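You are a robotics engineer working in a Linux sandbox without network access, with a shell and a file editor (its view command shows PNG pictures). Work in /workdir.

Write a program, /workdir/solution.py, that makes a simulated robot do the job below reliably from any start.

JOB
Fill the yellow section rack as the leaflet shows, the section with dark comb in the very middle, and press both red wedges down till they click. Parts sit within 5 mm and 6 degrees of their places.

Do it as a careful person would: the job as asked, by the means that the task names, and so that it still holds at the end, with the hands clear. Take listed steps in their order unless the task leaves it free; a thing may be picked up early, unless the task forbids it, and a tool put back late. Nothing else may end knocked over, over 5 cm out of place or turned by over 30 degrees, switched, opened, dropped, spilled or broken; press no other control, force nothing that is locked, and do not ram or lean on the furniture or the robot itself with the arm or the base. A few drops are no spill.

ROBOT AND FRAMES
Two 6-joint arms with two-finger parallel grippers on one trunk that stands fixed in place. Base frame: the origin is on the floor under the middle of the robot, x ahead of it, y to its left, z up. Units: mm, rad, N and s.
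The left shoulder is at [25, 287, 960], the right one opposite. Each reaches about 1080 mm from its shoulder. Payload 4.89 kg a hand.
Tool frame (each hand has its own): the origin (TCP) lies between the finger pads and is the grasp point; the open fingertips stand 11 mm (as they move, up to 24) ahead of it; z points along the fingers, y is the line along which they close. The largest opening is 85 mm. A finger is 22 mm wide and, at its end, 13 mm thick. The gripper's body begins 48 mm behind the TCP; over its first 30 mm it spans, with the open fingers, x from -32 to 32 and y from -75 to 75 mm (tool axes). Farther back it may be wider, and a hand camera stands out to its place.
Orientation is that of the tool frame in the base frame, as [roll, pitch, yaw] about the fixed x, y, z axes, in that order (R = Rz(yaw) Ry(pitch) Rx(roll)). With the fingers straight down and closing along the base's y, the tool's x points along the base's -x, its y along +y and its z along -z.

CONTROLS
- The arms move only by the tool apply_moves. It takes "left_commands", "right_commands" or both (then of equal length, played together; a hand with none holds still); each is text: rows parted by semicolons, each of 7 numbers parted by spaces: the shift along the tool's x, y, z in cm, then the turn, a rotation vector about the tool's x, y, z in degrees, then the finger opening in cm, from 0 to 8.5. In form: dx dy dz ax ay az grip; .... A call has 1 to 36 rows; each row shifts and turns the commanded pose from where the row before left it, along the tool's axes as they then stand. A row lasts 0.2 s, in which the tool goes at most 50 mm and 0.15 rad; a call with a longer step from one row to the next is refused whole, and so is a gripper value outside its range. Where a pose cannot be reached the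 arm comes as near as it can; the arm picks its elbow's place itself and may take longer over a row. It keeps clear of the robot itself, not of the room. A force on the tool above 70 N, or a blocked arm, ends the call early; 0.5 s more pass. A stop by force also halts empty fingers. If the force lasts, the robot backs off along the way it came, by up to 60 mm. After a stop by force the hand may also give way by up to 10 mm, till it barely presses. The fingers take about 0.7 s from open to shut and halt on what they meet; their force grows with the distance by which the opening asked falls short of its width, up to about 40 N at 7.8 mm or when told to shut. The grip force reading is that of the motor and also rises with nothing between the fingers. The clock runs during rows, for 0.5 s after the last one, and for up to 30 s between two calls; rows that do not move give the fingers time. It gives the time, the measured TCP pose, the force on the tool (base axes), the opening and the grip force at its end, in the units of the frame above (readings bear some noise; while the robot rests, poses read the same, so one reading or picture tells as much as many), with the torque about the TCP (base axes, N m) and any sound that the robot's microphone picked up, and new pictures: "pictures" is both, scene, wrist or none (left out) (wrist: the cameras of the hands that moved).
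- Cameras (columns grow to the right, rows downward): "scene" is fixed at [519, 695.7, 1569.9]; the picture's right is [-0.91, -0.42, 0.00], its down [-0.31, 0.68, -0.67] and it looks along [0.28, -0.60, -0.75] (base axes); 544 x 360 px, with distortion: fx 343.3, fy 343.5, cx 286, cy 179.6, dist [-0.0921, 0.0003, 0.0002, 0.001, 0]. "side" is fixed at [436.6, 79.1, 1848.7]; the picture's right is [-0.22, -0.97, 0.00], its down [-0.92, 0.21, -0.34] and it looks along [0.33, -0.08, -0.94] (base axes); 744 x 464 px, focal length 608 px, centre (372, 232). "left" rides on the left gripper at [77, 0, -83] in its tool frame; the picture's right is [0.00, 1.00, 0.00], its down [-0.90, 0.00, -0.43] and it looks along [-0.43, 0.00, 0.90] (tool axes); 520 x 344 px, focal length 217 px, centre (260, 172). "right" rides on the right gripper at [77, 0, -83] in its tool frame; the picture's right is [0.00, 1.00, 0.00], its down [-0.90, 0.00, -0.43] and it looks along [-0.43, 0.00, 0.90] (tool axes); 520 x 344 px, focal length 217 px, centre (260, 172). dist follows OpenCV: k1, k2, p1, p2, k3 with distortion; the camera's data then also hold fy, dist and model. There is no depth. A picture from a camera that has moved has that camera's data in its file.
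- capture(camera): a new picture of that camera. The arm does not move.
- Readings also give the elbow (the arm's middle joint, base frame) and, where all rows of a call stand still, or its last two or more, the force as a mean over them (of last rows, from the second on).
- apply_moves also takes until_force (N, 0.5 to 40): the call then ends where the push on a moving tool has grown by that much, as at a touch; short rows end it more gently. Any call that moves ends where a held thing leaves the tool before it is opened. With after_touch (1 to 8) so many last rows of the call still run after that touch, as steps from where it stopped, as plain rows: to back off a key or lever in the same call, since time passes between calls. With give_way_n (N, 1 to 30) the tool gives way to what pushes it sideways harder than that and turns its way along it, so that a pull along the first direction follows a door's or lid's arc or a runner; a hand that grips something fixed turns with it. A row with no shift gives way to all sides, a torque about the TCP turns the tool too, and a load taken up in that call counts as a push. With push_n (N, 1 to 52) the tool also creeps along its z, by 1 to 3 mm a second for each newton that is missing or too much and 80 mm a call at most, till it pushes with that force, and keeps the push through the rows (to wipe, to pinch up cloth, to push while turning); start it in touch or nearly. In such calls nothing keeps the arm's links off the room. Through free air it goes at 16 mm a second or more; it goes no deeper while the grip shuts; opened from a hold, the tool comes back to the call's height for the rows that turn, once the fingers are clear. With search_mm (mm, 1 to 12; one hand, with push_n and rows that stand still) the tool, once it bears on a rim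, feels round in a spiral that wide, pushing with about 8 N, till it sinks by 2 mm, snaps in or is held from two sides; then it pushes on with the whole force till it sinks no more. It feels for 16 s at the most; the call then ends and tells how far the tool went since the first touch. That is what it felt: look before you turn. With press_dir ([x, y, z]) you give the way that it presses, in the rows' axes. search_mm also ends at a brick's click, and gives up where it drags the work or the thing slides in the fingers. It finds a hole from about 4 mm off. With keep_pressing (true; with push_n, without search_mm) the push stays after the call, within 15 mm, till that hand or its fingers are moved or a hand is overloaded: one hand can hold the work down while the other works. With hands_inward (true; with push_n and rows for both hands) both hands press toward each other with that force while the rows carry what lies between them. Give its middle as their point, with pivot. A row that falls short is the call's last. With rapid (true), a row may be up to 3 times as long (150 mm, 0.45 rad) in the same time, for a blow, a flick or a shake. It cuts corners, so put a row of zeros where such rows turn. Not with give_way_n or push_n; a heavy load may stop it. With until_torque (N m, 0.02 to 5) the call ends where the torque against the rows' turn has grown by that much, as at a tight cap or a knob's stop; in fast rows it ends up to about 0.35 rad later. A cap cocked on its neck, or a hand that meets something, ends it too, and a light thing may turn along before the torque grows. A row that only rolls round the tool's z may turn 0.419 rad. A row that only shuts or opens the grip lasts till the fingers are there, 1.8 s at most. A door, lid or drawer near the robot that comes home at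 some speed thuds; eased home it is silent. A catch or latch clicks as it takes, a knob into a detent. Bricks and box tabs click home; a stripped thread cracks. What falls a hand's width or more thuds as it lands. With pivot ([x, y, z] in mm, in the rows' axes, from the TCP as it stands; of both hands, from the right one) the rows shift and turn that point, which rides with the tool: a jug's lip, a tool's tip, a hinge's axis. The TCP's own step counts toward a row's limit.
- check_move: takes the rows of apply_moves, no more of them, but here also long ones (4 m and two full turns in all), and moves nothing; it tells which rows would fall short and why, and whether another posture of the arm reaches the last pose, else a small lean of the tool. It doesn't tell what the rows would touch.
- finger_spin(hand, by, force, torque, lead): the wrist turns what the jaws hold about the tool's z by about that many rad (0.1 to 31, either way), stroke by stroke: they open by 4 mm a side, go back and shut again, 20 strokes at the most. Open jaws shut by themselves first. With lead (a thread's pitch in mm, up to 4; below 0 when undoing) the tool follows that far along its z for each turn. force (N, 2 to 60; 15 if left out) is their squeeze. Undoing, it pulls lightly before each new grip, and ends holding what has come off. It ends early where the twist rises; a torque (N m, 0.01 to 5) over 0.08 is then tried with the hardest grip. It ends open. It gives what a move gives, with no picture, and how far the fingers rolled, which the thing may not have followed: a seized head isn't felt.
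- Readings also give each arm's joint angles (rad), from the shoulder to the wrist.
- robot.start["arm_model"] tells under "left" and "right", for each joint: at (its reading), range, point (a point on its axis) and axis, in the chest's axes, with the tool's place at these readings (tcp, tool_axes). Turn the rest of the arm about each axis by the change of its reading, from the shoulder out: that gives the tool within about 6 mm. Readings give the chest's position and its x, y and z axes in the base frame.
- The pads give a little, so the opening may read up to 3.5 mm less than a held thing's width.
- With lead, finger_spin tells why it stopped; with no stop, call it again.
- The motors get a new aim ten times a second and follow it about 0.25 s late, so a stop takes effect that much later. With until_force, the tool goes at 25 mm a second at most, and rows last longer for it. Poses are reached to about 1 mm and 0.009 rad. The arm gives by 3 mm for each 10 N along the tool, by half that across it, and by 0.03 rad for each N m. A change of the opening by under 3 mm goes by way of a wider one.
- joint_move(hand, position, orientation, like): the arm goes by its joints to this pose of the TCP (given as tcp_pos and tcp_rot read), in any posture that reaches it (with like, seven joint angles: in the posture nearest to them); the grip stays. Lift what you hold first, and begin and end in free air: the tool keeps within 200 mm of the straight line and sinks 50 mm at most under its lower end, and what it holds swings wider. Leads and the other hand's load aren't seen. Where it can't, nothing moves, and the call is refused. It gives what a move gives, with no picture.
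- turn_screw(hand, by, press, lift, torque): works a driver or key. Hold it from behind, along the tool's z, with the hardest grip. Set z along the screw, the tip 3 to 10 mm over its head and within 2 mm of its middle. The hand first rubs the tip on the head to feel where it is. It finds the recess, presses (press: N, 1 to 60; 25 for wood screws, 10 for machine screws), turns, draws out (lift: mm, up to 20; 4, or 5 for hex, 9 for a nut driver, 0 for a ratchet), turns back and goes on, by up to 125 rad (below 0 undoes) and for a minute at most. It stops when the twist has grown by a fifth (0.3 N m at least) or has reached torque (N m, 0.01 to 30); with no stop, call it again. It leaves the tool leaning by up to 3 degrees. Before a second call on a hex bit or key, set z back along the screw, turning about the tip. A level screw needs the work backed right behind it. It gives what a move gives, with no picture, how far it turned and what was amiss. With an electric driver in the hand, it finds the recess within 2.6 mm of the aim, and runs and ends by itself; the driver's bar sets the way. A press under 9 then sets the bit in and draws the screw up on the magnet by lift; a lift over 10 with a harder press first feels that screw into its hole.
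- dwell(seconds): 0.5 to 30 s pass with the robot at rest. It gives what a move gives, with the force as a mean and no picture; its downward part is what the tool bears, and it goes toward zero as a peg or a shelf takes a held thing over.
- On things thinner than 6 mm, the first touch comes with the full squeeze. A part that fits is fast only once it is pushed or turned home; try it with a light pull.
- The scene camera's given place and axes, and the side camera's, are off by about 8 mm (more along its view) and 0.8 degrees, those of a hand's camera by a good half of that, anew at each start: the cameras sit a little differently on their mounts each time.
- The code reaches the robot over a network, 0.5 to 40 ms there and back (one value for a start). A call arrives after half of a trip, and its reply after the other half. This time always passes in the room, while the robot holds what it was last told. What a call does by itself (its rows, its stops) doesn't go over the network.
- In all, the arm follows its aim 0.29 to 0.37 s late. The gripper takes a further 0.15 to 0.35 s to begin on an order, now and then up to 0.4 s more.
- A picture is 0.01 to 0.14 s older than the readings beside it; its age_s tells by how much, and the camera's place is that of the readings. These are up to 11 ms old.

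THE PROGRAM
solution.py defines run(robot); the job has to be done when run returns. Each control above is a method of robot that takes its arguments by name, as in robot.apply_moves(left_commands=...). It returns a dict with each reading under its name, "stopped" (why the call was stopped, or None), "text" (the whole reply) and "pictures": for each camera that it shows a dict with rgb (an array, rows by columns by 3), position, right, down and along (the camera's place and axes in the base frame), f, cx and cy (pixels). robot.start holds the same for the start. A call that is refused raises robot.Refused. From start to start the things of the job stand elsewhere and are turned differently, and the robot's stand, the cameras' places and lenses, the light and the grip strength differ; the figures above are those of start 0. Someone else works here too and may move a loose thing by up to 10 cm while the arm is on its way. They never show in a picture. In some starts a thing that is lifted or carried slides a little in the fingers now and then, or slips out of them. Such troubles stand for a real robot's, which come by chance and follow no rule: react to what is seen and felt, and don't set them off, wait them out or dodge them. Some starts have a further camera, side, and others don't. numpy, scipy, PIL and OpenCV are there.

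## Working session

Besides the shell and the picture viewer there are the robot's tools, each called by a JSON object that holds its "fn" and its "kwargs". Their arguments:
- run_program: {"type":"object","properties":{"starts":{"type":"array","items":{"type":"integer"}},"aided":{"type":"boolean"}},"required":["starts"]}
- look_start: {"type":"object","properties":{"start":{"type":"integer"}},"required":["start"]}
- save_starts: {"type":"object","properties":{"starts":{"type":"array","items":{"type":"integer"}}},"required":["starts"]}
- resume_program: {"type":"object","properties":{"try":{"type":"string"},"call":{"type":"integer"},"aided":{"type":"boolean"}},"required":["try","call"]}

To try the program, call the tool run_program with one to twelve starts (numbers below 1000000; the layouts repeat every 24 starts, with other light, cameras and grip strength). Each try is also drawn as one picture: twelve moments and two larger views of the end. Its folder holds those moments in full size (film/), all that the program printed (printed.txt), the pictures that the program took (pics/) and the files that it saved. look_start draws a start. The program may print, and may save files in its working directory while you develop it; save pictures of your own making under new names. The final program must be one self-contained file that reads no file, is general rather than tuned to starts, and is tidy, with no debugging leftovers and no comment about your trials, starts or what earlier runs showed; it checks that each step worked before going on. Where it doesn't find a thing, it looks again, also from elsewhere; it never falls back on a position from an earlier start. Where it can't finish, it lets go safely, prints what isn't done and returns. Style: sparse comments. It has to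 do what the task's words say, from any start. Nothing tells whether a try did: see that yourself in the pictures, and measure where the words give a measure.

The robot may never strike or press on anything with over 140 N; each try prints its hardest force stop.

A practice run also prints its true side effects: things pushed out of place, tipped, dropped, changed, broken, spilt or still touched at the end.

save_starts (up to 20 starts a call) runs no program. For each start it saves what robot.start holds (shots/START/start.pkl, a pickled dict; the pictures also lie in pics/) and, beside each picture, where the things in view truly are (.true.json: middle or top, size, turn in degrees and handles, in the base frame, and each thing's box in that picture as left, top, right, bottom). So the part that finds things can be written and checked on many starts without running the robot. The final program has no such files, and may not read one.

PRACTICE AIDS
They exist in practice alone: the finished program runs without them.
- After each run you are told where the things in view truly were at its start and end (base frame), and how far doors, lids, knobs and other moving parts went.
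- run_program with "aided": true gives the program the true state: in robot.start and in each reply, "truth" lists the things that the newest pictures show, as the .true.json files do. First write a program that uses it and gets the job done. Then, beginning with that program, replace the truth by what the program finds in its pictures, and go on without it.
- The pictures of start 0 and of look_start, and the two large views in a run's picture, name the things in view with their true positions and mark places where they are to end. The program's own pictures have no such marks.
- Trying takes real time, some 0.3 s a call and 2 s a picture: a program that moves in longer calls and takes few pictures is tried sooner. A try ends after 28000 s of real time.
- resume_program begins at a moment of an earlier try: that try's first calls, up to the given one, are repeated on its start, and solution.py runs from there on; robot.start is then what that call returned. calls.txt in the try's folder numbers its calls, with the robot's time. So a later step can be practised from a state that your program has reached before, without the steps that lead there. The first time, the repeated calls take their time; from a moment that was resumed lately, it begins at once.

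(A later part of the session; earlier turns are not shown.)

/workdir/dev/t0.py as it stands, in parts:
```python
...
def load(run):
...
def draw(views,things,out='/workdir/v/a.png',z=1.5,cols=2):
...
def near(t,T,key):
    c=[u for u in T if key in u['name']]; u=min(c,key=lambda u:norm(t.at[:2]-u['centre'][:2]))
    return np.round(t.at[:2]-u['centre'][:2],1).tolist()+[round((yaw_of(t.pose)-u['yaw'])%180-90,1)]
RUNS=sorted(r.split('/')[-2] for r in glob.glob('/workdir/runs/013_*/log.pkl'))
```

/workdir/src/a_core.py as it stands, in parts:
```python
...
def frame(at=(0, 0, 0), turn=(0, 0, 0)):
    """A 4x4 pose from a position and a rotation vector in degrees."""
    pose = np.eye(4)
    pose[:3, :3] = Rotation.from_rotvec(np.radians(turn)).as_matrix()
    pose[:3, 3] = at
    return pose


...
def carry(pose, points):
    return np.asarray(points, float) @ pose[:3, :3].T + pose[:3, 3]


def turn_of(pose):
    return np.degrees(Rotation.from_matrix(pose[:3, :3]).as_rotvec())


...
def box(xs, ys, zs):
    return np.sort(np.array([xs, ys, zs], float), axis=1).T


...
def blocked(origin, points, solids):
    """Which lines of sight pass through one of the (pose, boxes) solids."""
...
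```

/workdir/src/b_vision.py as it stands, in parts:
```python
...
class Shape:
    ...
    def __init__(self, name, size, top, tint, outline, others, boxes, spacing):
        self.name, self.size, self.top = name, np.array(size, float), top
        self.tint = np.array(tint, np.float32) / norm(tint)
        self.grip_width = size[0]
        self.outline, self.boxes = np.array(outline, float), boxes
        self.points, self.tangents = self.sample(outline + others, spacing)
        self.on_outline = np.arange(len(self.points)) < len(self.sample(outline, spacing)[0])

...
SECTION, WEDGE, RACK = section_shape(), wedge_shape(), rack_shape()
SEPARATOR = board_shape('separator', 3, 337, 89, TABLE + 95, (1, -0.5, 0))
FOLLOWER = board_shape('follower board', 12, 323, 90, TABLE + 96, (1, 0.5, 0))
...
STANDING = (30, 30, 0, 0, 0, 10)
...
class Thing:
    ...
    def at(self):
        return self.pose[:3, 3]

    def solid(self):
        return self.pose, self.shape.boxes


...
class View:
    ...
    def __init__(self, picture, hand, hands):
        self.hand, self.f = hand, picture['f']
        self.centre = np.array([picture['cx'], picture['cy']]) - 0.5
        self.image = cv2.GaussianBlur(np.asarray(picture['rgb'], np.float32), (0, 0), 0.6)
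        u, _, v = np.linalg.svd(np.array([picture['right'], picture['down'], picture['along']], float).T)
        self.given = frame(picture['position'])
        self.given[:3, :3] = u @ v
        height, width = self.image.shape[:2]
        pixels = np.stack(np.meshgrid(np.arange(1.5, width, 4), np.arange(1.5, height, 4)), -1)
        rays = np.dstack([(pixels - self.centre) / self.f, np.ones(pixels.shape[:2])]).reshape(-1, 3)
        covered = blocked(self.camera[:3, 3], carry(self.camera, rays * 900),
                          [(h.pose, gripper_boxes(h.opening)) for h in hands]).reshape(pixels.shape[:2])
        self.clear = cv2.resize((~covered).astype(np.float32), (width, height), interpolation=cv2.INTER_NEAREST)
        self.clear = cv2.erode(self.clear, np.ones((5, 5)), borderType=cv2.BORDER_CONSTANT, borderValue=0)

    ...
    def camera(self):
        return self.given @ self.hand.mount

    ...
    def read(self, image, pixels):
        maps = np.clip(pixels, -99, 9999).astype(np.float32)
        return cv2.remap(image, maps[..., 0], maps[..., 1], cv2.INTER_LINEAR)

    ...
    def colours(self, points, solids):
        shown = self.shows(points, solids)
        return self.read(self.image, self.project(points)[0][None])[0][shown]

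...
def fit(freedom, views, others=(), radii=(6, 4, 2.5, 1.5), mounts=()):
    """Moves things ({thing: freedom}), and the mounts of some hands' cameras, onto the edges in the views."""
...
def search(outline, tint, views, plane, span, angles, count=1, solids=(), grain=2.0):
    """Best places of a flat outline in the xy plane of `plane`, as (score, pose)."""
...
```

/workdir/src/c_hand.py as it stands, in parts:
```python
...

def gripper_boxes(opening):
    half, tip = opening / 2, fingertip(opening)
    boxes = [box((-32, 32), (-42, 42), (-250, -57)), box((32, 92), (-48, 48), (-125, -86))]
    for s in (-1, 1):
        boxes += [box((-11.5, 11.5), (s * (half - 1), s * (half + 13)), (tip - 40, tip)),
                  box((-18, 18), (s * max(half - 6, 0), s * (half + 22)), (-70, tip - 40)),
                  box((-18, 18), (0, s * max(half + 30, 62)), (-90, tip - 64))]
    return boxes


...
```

```bash
cd /workdir; python3 - <<'E'
s=open('src/b_vision.py').read()
s=s.replace('''        self.given[:3, :3] = u @ v
        height''','''        self.given[:3, :3] = u @ v
        self.grippers = [(h.pose, gripper_boxes(h.opening)) for h in hands]
        self.mask()

    def mask(self):
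        height''')
s=s.replace('''        covered = blocked(self.camera[:3, 3], carry(self.camera, rays * 900),
                          [(h.pose, gripper_boxes(h.opening)) for h in hands]).reshape(pixels.shape[:2])
''','''        covered = blocked(self.camera[:3, 3], carry(self.camera, rays * 900), self.grippers).reshape(pixels.shape[:2])
''')
open('src/b_vision.py','w').write(s)
E
cat > dev/t2.py <<'E'
from t0 import *
def cal(run):
    H,V,T=load(run)
    c=search(RACK.outline,RACK.tint,V[:1],frame((760,0,RACK.top)),(160,200),np.arange(-20,21,1.5),3,grain=3)
    for n,vs in (('right',V[7:]),('left',V[:7])):
        r=Thing(RACK,c[0][1])
        fit({r:STANDING},vs,radii=(12,9,7,5,3),mounts=[H[n]])
        for v in vs: v.mask()
        fit({r:STANDING},vs,radii=(2,1.5),mounts=[H[n]])
    return H,V,T,r
if __name__=='__main__':
  for run in RUNS[::-1]:
    H,V,T,r=cal(run); print(run)
    c=search(SECTION.outline,SECTION.tint,V,frame((800,0,SECTION.top)),(230,560),np.arange(-90,90,4),9)
    S=[Thing(SECTION,p) for _,p in c]
    for s in S: fit({s:STANDING},V,[r]+S,radii=(4,2.5,1.5))
    so=[t.solid() for t in [r]+S]
    P=np.array([(x,y,z) for x in(-2.5,2.5) for y in range(-36,37,8) for z in range(-90,-20,6)],float); o=[]
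    for s in sorted(S,key=lambda s:s.at[1]):
        C=np.vstack([v.colours(carry(s.pose,P),so) for v in V]); m=np.median(C,0)
        o.append((len(C),np.round(m).astype(int).tolist(),round(m[1]/m[0],2)))
    print('  ',o)
    A=[]
    for sh,n,span,ang in ((FOLLOWER,3,(200,200),np.arange(-24,24.1,.6)),(SEPARATOR,5,(200,200),np.arange(-24,24.1,.6)),(WEDGE,4,(230,560),np.arange(-90,90,6))):
        t0=time.time()
        c=search(sh.outline,sh.tint,V,frame((850,0,sh.top)),span,ang,n,grain=1.5 if sh is not FOLLOWER else 2)
        B=[Thing(sh,p) for _,p in c]; o=[]
        for b,x in zip(B,c):
            fit({b:(30,30,0,0,3 if sh is SEPARATOR else 0,10)},V,[r]+S+A,radii=(3,2,1.5))
            col=np.median(np.vstack([v.colours(carry(b.pose,[(0,y*sh.size[1]/10,.5) for y in range(-4,5)]),[]) for v in V]),0)
            o.append((round(x[0],2),round(b.support,2),near(b,T,sh.name[:5] if sh is not WEDGE else 'wedge'),round(turn_of(b.pose)[1],1),np.round(col).astype(int).tolist()))
        print('  ',sh.name,o,round(time.time()-t0,1)); A+=B[:1 if sh is FOLLOWER else 2]
  draw([V[i] for i in (1,5,8,12)],[r]+S+A)
E
cd dev; python3 t2.py 2>&1 | sed 's/np.float64//g;s/np.float32//g'
```

```text
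numpy/_core/fromnumeric.py:3860: RuntimeWarning: Mean of empty slice.
  return _methods._mean(a, axis=axis, dtype=dtype,
numpy/_core/_methods.py:136: RuntimeWarning: invalid value encountered in divide
  ret = um.true_divide(
/workdir/dev/t2.py:21: RuntimeWarning: invalid value encountered in cast
  o.append((len(C),np.round(m).astype(int).tolist(),round(m[1]/m[0],2)))
013_start9
   [(19, [77, 56, 35], (0.73)), (44, [72, 60, 44], (0.84)), (39, [61, 53, 37], (0.87)), (0, [-9223372036854775808, -9223372036854775808, -9223372036854775808], (nan)), (150, [68, 49, 20], (0.72)), (253, [103, 74, 27], (0.72)), (141, [82, 56, 18], (0.68)), (77, [79, 56, 23], (0.71)), (296, [70, 47, 12], (0.68))]
   follower board [(0.79, (0.61), [-85.0, -21.8, (3.6)], (0.0), [211, 161, 74]), (0.77, (0.68), [1.1, 1.6, (-0.5)], (-0.0), [216, 166, 110]), (0.67, (0.59), [-0.6, -25.2, (-0.5)], (-0.0), [220, 172, 117])] 3.9
   separator [(0.67, (0.52), [-0.9, -0.0, (-0.5)], (0.2), [169, 117, 75]), (0.52, (0.45), [-2.5, -24.8, (-0.5)], (0.4), [167, 113, 73]), (0.51, (0.5), [0.6, 25.5, (-0.5)], (0.4), [164, 111, 73]), (0.49, (0.41), [-4.7, -60.7, (-0.5)], (0.3), [159, 105, 68]), (0.45, (0.43), [-6.4, -88.6, (-0.5)], (0.2), [153, 99, 64])] 7.1
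   wedge [(0.88, (0.3), [-110.0, -240.7, (-60.2)], (0.0), [255, 204, 95]), (0.76, (1.0), [-138.1, -253.2, (-61.4)], (-0.0), [255, 201, 94]), (0.74, (0.46), [-168.1, -285.8, (28.5)], (0.0), [253, 197, 91]), (0.73, (0.91), [-150.9, -267.6, (-61.4)], (-0.0), [255, 201, 93])] 3.3
013_start7
   [(40, [33, 16, 5], (0.47)), (75, [36, 17, 6], (0.48)), (91, [66, 44, 16], (0.67)), (204, [65, 46, 17], (0.71)), (0, [-9223372036854775808, -9223372036854775808, -9223372036854775808], (nan)), (233, [70, 46, 12], (0.66)), (170, [73, 48, 14], (0.66)), (74, [55, 39, 14], (0.71)), (277, [58, 36, 7], (0.61))]
   follower board [(0.97, (0.83), [0.9, -0.2, (-0.3)], (-0.0), [177, 129, 83]), (0.8, (0.75), [-67.2, 12.2, (-7.8)], (0.0), [173, 126, 55]), (0.67, (0.25), [34.9, -4.3, (-0.1)], (-0.0), [126, 79, 46])] 3.9
   separator [(0.81, (0.87), [-0.2, -1.1, (-0.4)], (-2.2), [138, 90, 58]), (0.67, (0.79), [-0.5, -0.7, (-0.3)], (0.1), [125, 81, 54]), (0.55, (0.78), [-2.7, 25.0, (-0.4)], (-2.3), [140, 92, 59]), (0.55, (0.74), [3.5, -37.9, (-0.4)], (-2.2), [136, 88, 57]), (0.5, (0.75), [-5.8, 55.7, (-0.4)], (-2.3), [140, 91, 57])] 7.1
   wedge [(0.88, (0.28), [-9.1, -257.5, (55.2)], (0.0), [214, 157, 71]), (0.77, (1.0), [-62.0, -255.1, (51.6)], (-0.0), [218, 161, 71]), (0.74, (1.0), [-98.1, -254.1, (51.3)], (0.0), [224, 164, 72]), (0.74, (0.42), [121.2, -323.2, (-37.9)], (-0.0), [193, 143, 96])] 3.3
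013_start4
   [(110, [54, 32, 16], (0.59)), (140, [80, 57, 20], (0.72)), (191, [77, 53, 17], (0.69)), (108, [75, 53, 20], (0.71)), (289, [96, 69, 24], (0.72)), (357, [83, 59, 18], (0.7)), (170, [68, 48, 15], (0.71)), (337, [85, 62, 23], (0.73)), (80, [80, 59, 24], (0.74))]
   follower board [(0.95, (0.84), [-0.1, 0.1, (0.1)], (-0.0), [185, 144, 97]), (0.81, (0.74), [-63.4, 0.0, (3.3)], (0.0), [178, 137, 60]), (0.77, (0.73), [-61.6, -24.3, (3.0)], (0.0), [181, 140, 61])] 4.4
   separator [(0.76, (0.8), [-1.0, -0.4, (0.1)], (-2.2), [150, 103, 69]), (0.64, (0.7), [-0.9, -0.6, (0.1)], (0.5), [141, 99, 67]), (0.51, (0.64), [-1.9, 47.2, (0.1)], (-2.3), [144, 99, 67]), (0.5, (0.72), [1.4, -121.1, (0.1)], (-2.1), [144, 100, 68]), (0.49, (0.73), [-0.5, -26.4, (0.1)], (-2.2), [149, 101, 67])] 8.0
   wedge [(0.95, (0.6), [-0.0, -0.1, (-0.4)], (0.0), [163, 63, 53]), (0.92, (0.65), [0.1, -0.3, (0.0)], (0.0), [171, 64, 54]), (0.66, (0.35), [-28.1, -284.8, (7.0)], (0.0), [165, 127, 57]), (0.65, (0.25), [172.5, -262.5, (2.0)], (-0.0), [174, 135, 91])] 3.5
013_start27
   [(190, [46, 27, 10], (0.58)), (84, [81, 58, 22], (0.71)), (235, [92, 64, 21], (0.7)), (263, [81, 57, 17], (0.7)), (244, [74, 52, 17], (0.71)), (114, [82, 61, 24], (0.75)), (193, [84, 62, 22], (0.74)), (335, [126, 97, 41], (0.78)), (181, [103, 79, 30], (0.77))]
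   follower board [(0.97, (0.78), [-0.5, -0.2, (0.3)], (-0.0), [199, 155, 101]), (0.79, (0.57), [-70.5, -37.9, (12.1)], (0.0), [189, 147, 63]), (0.79, (0.53), [-70.5, -50.0, (11.8)], (0.0), [186, 145, 64])] 4.7
   separator [(0.8, (0.79), [-2.1, 0.3, (0.3)], (-2.2), [155, 106, 69]), (0.61, (0.71), [-1.9, -0.4, (0.4)], (-2.0), [151, 104, 69]), (0.5, (0.69), [5.8, 41.7, (0.3)], (-1.9), [156, 109, 71]), (0.49, (0.64), [-9.4, -38.6, (0.4)], (-2.0), [153, 105, 67]), (0.47, (0.6), [24.6, 141.8, (0.3)], (-1.8), [173, 120, 80])] 8.5
   wedge [(0.95, (0.68), [-0.7, -0.1, (0.4)], (-0.0), [175, 67, 57]), (0.93, (0.64), [-0.0, 0.2, (0.2)], (0.0), [169, 65, 54]), (0.66, (0.3), [-113.5, -285.7, (29.7)], (0.0), [185, 145, 65]), (0.63, (0.43), [112.7, -63.3, (-70.4)], (0.0), [227, 196, 152])] 3.4
013_start22
   [(78, [45, 26, 11], (0.57)), (190, [91, 65, 24], (0.71)), (94, [84, 60, 22], (0.72)), (257, [89, 62, 20], (0.7)), (278, [87, 61, 19], (0.7)), (275, [91, 67, 24], (0.73)), (160, [73, 53, 18], (0.73)), (124, [77, 56, 22], (0.73)), (125, [104, 76, 29], (0.73))]
   follower board [(0.96, (0.66), [0.5, -0.8, (0.7)], (-0.0), [185, 143, 92]), (0.79, (0.66), [-81.3, 11.2, (8.6)], (0.0), [179, 139, 59]), (0.79, (0.67), [-80.6, -6.1, (8.2)], (0.0), [177, 137, 59])] 4.3
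   separator [(0.73, (0.83), [-1.7, 0.4, (0.7)], (-2.1), [141, 94, 61]), (0.6, (0.76), [-1.0, 0.3, (0.7)], (0.8), [131, 87, 55]), (0.5, (0.6), [1.4, 28.6, (0.7)], (-1.5), [145, 103, 67]), (0.49, (0.55), [6.8, 77.4, (0.6)], (-1.1), [147, 102, 68]), (0.48, (0.7), [-4.8, -28.3, (0.7)], (0.2), [139, 94, 59])] 7.8
   wedge [(0.96, (0.72), [0.3, -0.2, (0.0)], (-0.0), [176, 67, 55]), (0.92, (0.7), [-0.8, 0.3, (0.0)], (0.0), [156, 59, 47]), (0.65, (0.17), [29.2, -246.0, (-63.3)], (-0.0), [171, 134, 60]), (0.65, (0.27), [-77.6, -268.6, (28.8)], (0.0), [158, 121, 52])] 3.5
013_start17
   [(157, [82, 53, 18], (0.65)), (68, [82, 52, 17], (0.64)), (0, [-9223372036854775808, -9223372036854775808, -9223372036854775808], (nan)), (0, [-9223372036854775808, -9223372036854775808, -9223372036854775808], (nan)), (243, [121, 81, 37], (0.67)), (0, [-9223372036854775808, -9223372036854775808, -9223372036854775808], (nan)), (200, [93, 60, 18], (0.64)), (84, [80, 50, 17], (0.63)), (197, [106, 70, 22], (0.66))]
   follower board [(0.95, (0.75), [-0.4, 0.0, (-0.3)], (-0.0), [210, 145, 87]), (0.8, (0.68), [-81.3, -36.0, (1.8)], (0.0), [186, 125, 48]), (0.78, (0.66), [-79.3, -7.0, (1.8)], (0.0), [184, 124, 48])] 4.8
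   separator [(0.75, (0.94), [-1.3, 0.2, (-0.3)], (-2.0), [163, 101, 65]), (0.61, (0.74), [-1.4, 0.8, (-0.3)], (1.1), [174, 108, 68]), (0.57, (0.79), [4.9, 56.7, (-0.3)], (-0.9), [163, 100, 65]), (0.52, (0.77), [2.4, 34.5, (-0.3)], (-1.6), [156, 98, 63]), (0.52, (0.84), [-4.1, -25.0, (-0.3)], (1.5), [157, 101, 63])] 7.9
   wedge [(0.96, (0.57), [-0.1, 0.7, (0.5)], (0.0), [193, 67, 52]), (0.94, (0.71), [0.1, 0.9, (0.4)], (0.0), [196, 67, 51]), (0.67, (0.34), [-88.8, -539.2, (14.1)], (0.0), [160, 108, 41]), (0.65, (0.29), [174.6, -513.4, (16.7)], (0.0), [191, 136, 82])] 3.6
013_start15
   [(37, [39, 25, 14], (0.64)), (0, [-9223372036854775808, -9223372036854775808, -9223372036854775808], (nan)), (298, [78, 57, 19], (0.73)), (0, [-9223372036854775808, -9223372036854775808, -9223372036854775808], (nan)), (161, [59, 43, 19], (0.74)), (0, [-9223372036854775808, -9223372036854775808, -9223372036854775808], (nan)), (223, [88, 61, 19], (0.7)), (0, [-9223372036854775808, -9223372036854775808, -9223372036854775808], (nan)), (114, [73, 51, 16], (0.71))]
   follower board [(0.8, (0.71), [-1.1, 0.8, (0.0)], (-0.0), [185, 144, 97]), (0.78, (0.58), [-96.2, -2.7, (3.0)], (0.0), [186, 145, 67]), (0.65, (0.51), [-97.2, 27.3, (3.5)], (0.0), [187, 145, 67])] 4.0
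   separator [(0.83, (0.89), [-2.2, 0.5, (0.1)], (-2.2), [151, 104, 70]), (0.54, (0.79), [-2.3, -0.4, (0.1)], (1.2), [129, 96, 64]), (0.54, (0.7), [-3.4, -23.7, (0.1)], (-2.2), [151, 107, 71]), (0.51, (0.77), [-0.2, 38.0, (0.0)], (-2.2), [150, 105, 71]), (0.49, (0.61), [-4.8, -50.7, (0.1)], (-2.2), [151, 103, 67])] 7.1
   wedge [(0.89, (0.3), [27.5, -231.0, (-79.0)], (-0.0), [217, 173, 80]), (0.76, (0.3), [-22.6, -231.0, (-77.9)], (0.0), [217, 172, 79]), (0.73, (0.33), [-60.9, -231.0, (-78.3)], (0.0), [214, 170, 78]), (0.73, (0.75), [-51.2, -254.4, (12.3)], (0.0), [212, 168, 77])] 3.3
013_start12
   [(0, [-9223372036854775808, -9223372036854775808, -9223372036854775808], (nan)), (231, [71, 51, 19], (0.73)), (0, [-9223372036854775808, -9223372036854775808, -9223372036854775808], (nan)), (140, [79, 58, 20], (0.73)), (61, [78, 58, 21], (0.74)), (0, [-9223372036854775808, -9223372036854775808, -9223372036854775808], (nan)), (53, [96, 70, 24], (0.73)), (232, [99, 75, 31], (0.76)), (0, [-9223372036854775808, -9223372036854775808, -9223372036854775808], (nan))]
   follower board [(0.94, (0.86), [-0.0, -0.1, (-0.5)], (0.0), [169, 132, 86]), (0.78, (0.64), [-53.3, 20.6, (-8.4)], (0.0), [148, 112, 45]), (0.73, (0.59), [-54.6, -6.8, (-8.6)], (0.0), [149, 113, 47])] 3.9
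   separator [(0.61, (0.59), [-1.6, -0.8, (-0.5)], (0.3), [119, 83, 54]), (0.59, (0.82), [-1.3, -0.3, (-0.5)], (-2.9), [125, 88, 57]), (0.49, (0.7), [-4.1, 20.8, (-0.5)], (-3.0), [129, 90, 55]), (0.48, (0.68), [-10.2, 67.1, (-0.5)], (-3.0), [119, 89, 57]), (0.47, (0.44), [-10.5, 66.6, (-0.5)], (0.3), [115, 90, 62])] 7.6
   wedge [(0.93, (0.72), [0.1, -0.6, (1.2)], (0.0), [166, 62, 52]), (0.93, (0.66), [-0.3, -0.1, (-0.1)], (-0.0), [169, 65, 53]), (0.66, (0.59), [115.5, -580.7, (37.7)], (-0.0), [151, 117, 75]), (0.65, 0.0, [-130.6, -608.6, (-60.0)], (0.0), [136, 104, 43])] 3.2
```

View /workdir/v/a.png

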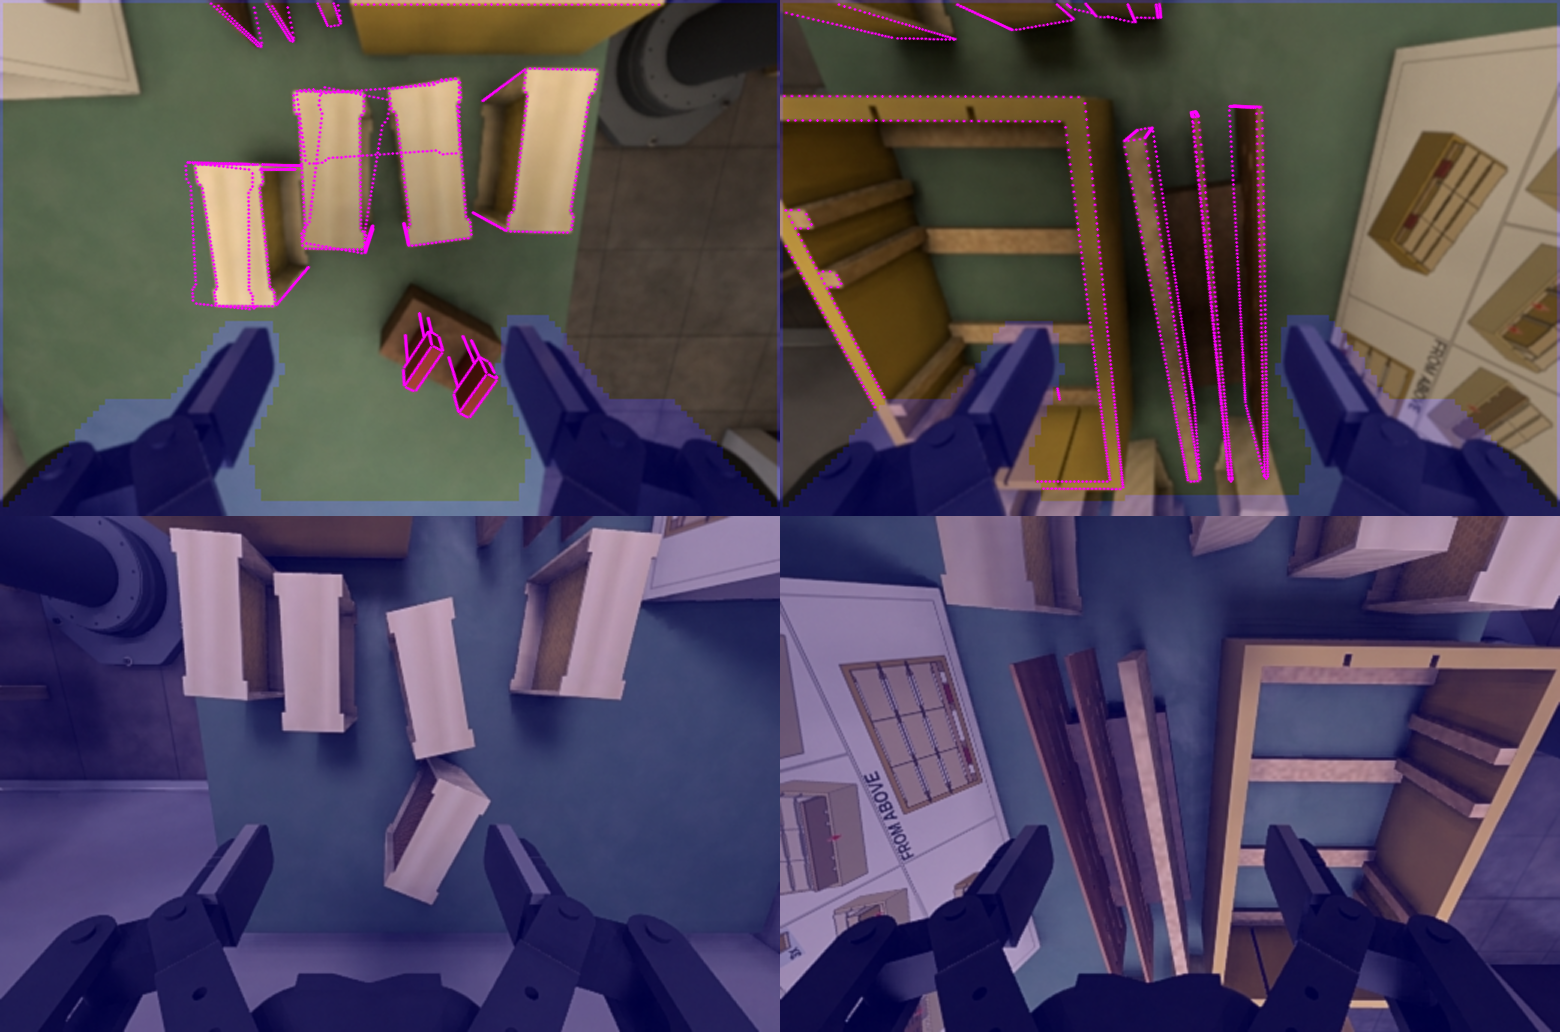

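```bash
cd /workdir; python3 - <<'E'
s=open('src/b_vision.py').read()
s=s.replace("[(h.pose, gripper_boxes(h.opening)) for h in hands]","[(h.pose, gripper_boxes(h.opening, camera=h is not hand)) for h in hands]")
open('src/b_vision.py','w').write(s)
s=open('src/c_hand.py').read()
s=s.replace("def gripper_boxes(opening):","def gripper_boxes(opening, camera=True):")
s=s.replace("boxes = [box((-32, 32), (-42, 42), (-250, -57)), box((32, 92), (-48, 48), (-125, -86))]","boxes = [box((-32, 32), (-42, 42), (-250, -57))] + [box((32, 92), (-48, 48), (-125, -80))] * camera")
open('src/c_hand.py','w').write(s)
s=open('dev/t2.py').read()
s=s.replace("(WEDGE,4,","(WEDGE,3,").replace("(SEPARATOR,5,","(SEPARATOR,3,").replace("(FOLLOWER,3,","(FOLLOWER,2,")
open('dev/t2.py','w').write(s)
E
cd dev; python3 t2.py 2>&1 | sed 's/np.float64//g;s/np.float32//g;s/[()]//g'
```

```text
013_start9
   [66, [59, 38, 19], 0.63, 170, [83, 58, 19], 0.7, 267, [102, 73, 27], 0.72, 180, [77, 54, 18], 0.7, 78, [79, 56, 23], 0.71, 67, [72, 56, 24], 0.78, 221, [92, 71, 27], 0.77, 310, [86, 64, 22], 0.75, 180, [78, 57, 18], 0.73]
   follower board [0.98, 0.64, [0.7, 0.1, -0.4], -0.0, [202, 156, 103], 0.81, 0.66, [-85.3, -4.7, 3.8], 0.0, [189, 145, 64]] 3.7
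   separator [0.82, 0.81, [-1.2, 0.2, -0.4], -0.5, [152, 105, 67], 0.58, 0.73, [-1.3, -0.2, -0.5], -1.6, [140, 99, 64], 0.51, 0.63, [0.3, 25.3, -0.4], -0.5, [153, 104, 67]] 7.9
   wedge [0.94, 0.72, [0.6, 0.4, -0.4], -0.0, [158, 56, 45], 0.93, 0.63, [0.2, -0.1, 0.1], 0.0, [153, 58, 48], 0.66, 0.21, [-110.9, -240.0, -64.0], 0.0, [161, 132, 64]] 3.4
013_start7
   [95, [36, 17, 5], 0.49, 138, [63, 43, 16], 0.68, 245, [74, 49, 16], 0.66, 233, [70, 46, 12], 0.66, 234, [70, 46, 14], 0.66, 288, [101, 74, 29], 0.73, 304, [85, 60, 19], 0.7, 200, [70, 49, 14], 0.7, 102, [74, 51, 16], 0.68]
   follower board [0.95, 0.77, [0.7, -0.3, -0.3], -0.0, [171, 126, 80], 0.8, 0.62, [-67.8, 11.9, -7.8], 0.0, [163, 119, 52]] 4.4
   separator [0.78, 0.69, [-0.4, -1.1, -0.3], -1.9, [126, 82, 51], 0.64, 0.62, [-0.6, -0.6, -0.2], 0.0, [122, 79, 52], 0.53, 0.56, [-5.6, 50.1, -0.3], 3.2, [126, 83, 52]] 8.5
   wedge [0.93, 0.66, [-0.5, -0.1, -2.0], -0.0, [167, 62, 50], 0.92, 0.62, [-0.3, 0.3, -1.3], -0.0, [157, 58, 47], 0.63, 0.29, [-117.3, -269.6, -38.2], -0.0, [156, 117, 51]] 3.6
013_start4
   [110, [54, 32, 16], 0.59, 140, [80, 57, 20], 0.72, 191, [77, 53, 17], 0.69, 108, [75, 53, 20], 0.71, 289, [96, 69, 24], 0.72, 357, [83, 59, 18], 0.7, 170, [68, 48, 15], 0.71, 337, [85, 62, 23], 0.73, 80, [80, 59, 24], 0.74]
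   follower board [0.95, 0.84, [-0.1, 0.1, 0.1], -0.0, [185, 144, 97], 0.81, 0.74, [-63.4, 0.0, 3.3], 0.0, [178, 137, 60]] 4.5
   separator [0.76, 0.8, [-1.0, -0.4, 0.1], -2.2, [150, 103, 69], 0.64, 0.7, [-0.9, -0.6, 0.1], 0.5, [141, 99, 67], 0.51, 0.64, [-1.9, 47.2, 0.1], -2.3, [144, 99, 67]] 7.7
   wedge [0.95, 0.6, [-0.0, -0.1, -0.4], 0.0, [163, 63, 53], 0.92, 0.65, [0.1, -0.3, 0.0], 0.0, [171, 64, 54], 0.66, 0.35, [-28.1, -284.8, 7.0], 0.0, [165, 127, 57]] 3.1
013_start27
   [190, [46, 27, 10], 0.58, 84, [81, 58, 22], 0.71, 235, [92, 64, 21], 0.7, 263, [81, 57, 17], 0.7, 244, [74, 52, 17], 0.71, 114, [82, 61, 24], 0.75, 193, [84, 62, 22], 0.74, 335, [126, 97, 41], 0.78, 181, [103, 79, 30], 0.77]
   follower board [0.97, 0.78, [-0.5, -0.2, 0.3], -0.0, [199, 155, 101], 0.79, 0.57, [-70.5, -37.9, 12.1], 0.0, [189, 147, 63]] 5.1
   separator [0.8, 0.79, [-2.1, 0.3, 0.3], -2.2, [155, 106, 69], 0.61, 0.71, [-1.9, -0.4, 0.4], -2.0, [151, 104, 69], 0.5, 0.69, [5.8, 41.7, 0.3], -1.9, [156, 109, 71]] 8.6
   wedge [0.95, 0.68, [-0.7, -0.1, 0.4], -0.0, [175, 67, 57], 0.93, 0.64, [-0.0, 0.2, 0.2], 0.0, [169, 65, 54], 0.66, 0.3, [-113.5, -285.7, 29.7], 0.0, [185, 145, 65]] 3.3
013_start22
   [78, [45, 26, 11], 0.57, 190, [91, 65, 24], 0.71, 94, [84, 60, 22], 0.72, 257, [89, 62, 20], 0.7, 278, [87, 61, 19], 0.7, 275, [91, 67, 24], 0.73, 160, [73, 53, 18], 0.73, 124, [77, 56, 22], 0.73, 125, [104, 76, 29], 0.73]
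   follower board [0.96, 0.66, [0.5, -0.8, 0.7], -0.0, [185, 143, 92], 0.79, 0.66, [-81.3, 11.2, 8.6], 0.0, [179, 139, 59]] 4.6
   separator [0.73, 0.83, [-1.7, 0.4, 0.7], -2.1, [141, 94, 61], 0.6, 0.76, [-1.0, 0.3, 0.7], 0.8, [131, 87, 55], 0.5, 0.6, [1.4, 28.6, 0.7], -1.5, [145, 103, 67]] 9.2
   wedge [0.96, 0.72, [0.3, -0.2, 0.0], -0.0, [176, 67, 55], 0.92, 0.7, [-0.8, 0.3, 0.0], 0.0, [156, 59, 47], 0.65, 0.17, [29.2, -246.0, -63.3], -0.0, [171, 134, 60]] 3.1
013_start17
   [90, [60, 34, 13], 0.56, 98, [69, 49, 17], 0.71, 335, [112, 79, 30], 0.71, 258, [81, 56, 20], 0.69, 255, [97, 66, 21], 0.68, 226, [93, 62, 20], 0.67, 294, [111, 73, 24], 0.66, 200, [93, 60, 18], 0.64, 268, [106, 71, 23], 0.67]
   follower board [0.95, 0.71, [-0.1, -0.2, -0.2], -0.0, [211, 151, 95], 0.79, 0.66, [-79.1, -6.7, 1.9], 0.0, [193, 142, 58]] 4.4
   separator [0.8, 0.81, [-1.2, 0.2, -0.2], -2.4, [159, 108, 67], 0.64, 0.65, [-1.2, 0.2, -0.2], 1.1, [156, 106, 69], 0.55, 0.68, [5.0, 56.8, -0.3], -0.8, [163, 111, 69]] 8.1
   wedge [0.96, 0.57, [-0.1, 0.7, 0.5], 0.0, [193, 67, 52], 0.94, 0.71, [0.1, 0.9, 0.4], 0.0, [196, 67, 51], 0.65, 0.32, [204.0, -246.1, 11.8], -0.0, [220, 155, 95]] 3.2
013_start15
   [37, [39, 25, 14], 0.64, 300, [86, 62, 20], 0.72, 190, [78, 54, 17], 0.7, 324, [87, 59, 18], 0.68, 114, [73, 52, 16], 0.71, 180, [81, 55, 17], 0.67, 60, [69, 47, 20], 0.68, 330, [86, 59, 20], 0.68, 80, [96, 70, 29], 0.73]
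   follower board [0.97, 0.59, [-0.5, 0.5, -0.1], -0.0, [177, 136, 88], 0.8, 0.54, [-96.2, 17.6, 3.1], 0.0, [173, 128, 54]] 3.5
   separator [0.85, 0.75, [-1.4, 0.1, -0.1], 0.5, [136, 91, 58], 0.52, 0.58, [0.2, 29.4, -0.0], 0.6, [136, 90, 57], 0.52, 0.63, [-2.8, -25.2, -0.0], 0.5, [136, 91, 59]] 7.0
   wedge [0.94, 0.69, [0.7, -0.3, 0.3], 0.0, [162, 59, 48], 0.93, 0.66, [0.4, 0.3, 0.3], 0.0, [169, 62, 50], 0.66, 0.2, [30.2, -228.0, -78.9], -0.0, [174, 133, 63]] 3.4
013_start12
   [176, [55, 30, 10], 0.54, 103, [75, 53, 17], 0.71, 75, [71, 51, 19], 0.71, 192, [72, 50, 15], 0.69, 366, [94, 69, 23], 0.73, 140, [79, 58, 20], 0.74, 180, [84, 62, 23], 0.74, 242, [99, 72, 25], 0.73, 241, [100, 76, 31], 0.76]
   follower board [0.96, 0.84, [0.0, 1.9, -0.4], 0.0, [185, 145, 95], 0.79, 0.71, [-53.0, 20.5, -8.4], 0.0, [174, 134, 59]] 4.7
   separator [0.7, 0.57, [-1.4, 0.5, -0.4], 0.7, [129, 91, 60], 0.7, 0.77, [-0.9, -0.2, -0.4], -2.4, [137, 94, 60], 0.52, 0.71, [3.0, -29.1, -0.4], -2.6, [136, 93, 60]] 7.0
   wedge [0.93, 0.72, [0.1, -0.6, 1.2], 0.0, [166, 62, 52], 0.93, 0.66, [-0.3, -0.1, -0.1], -0.0, [169, 65, 53], 0.64, 0.19, [-37.5, -277.0, -60.8], -0.0, [166, 132, 62]] 3.4
```

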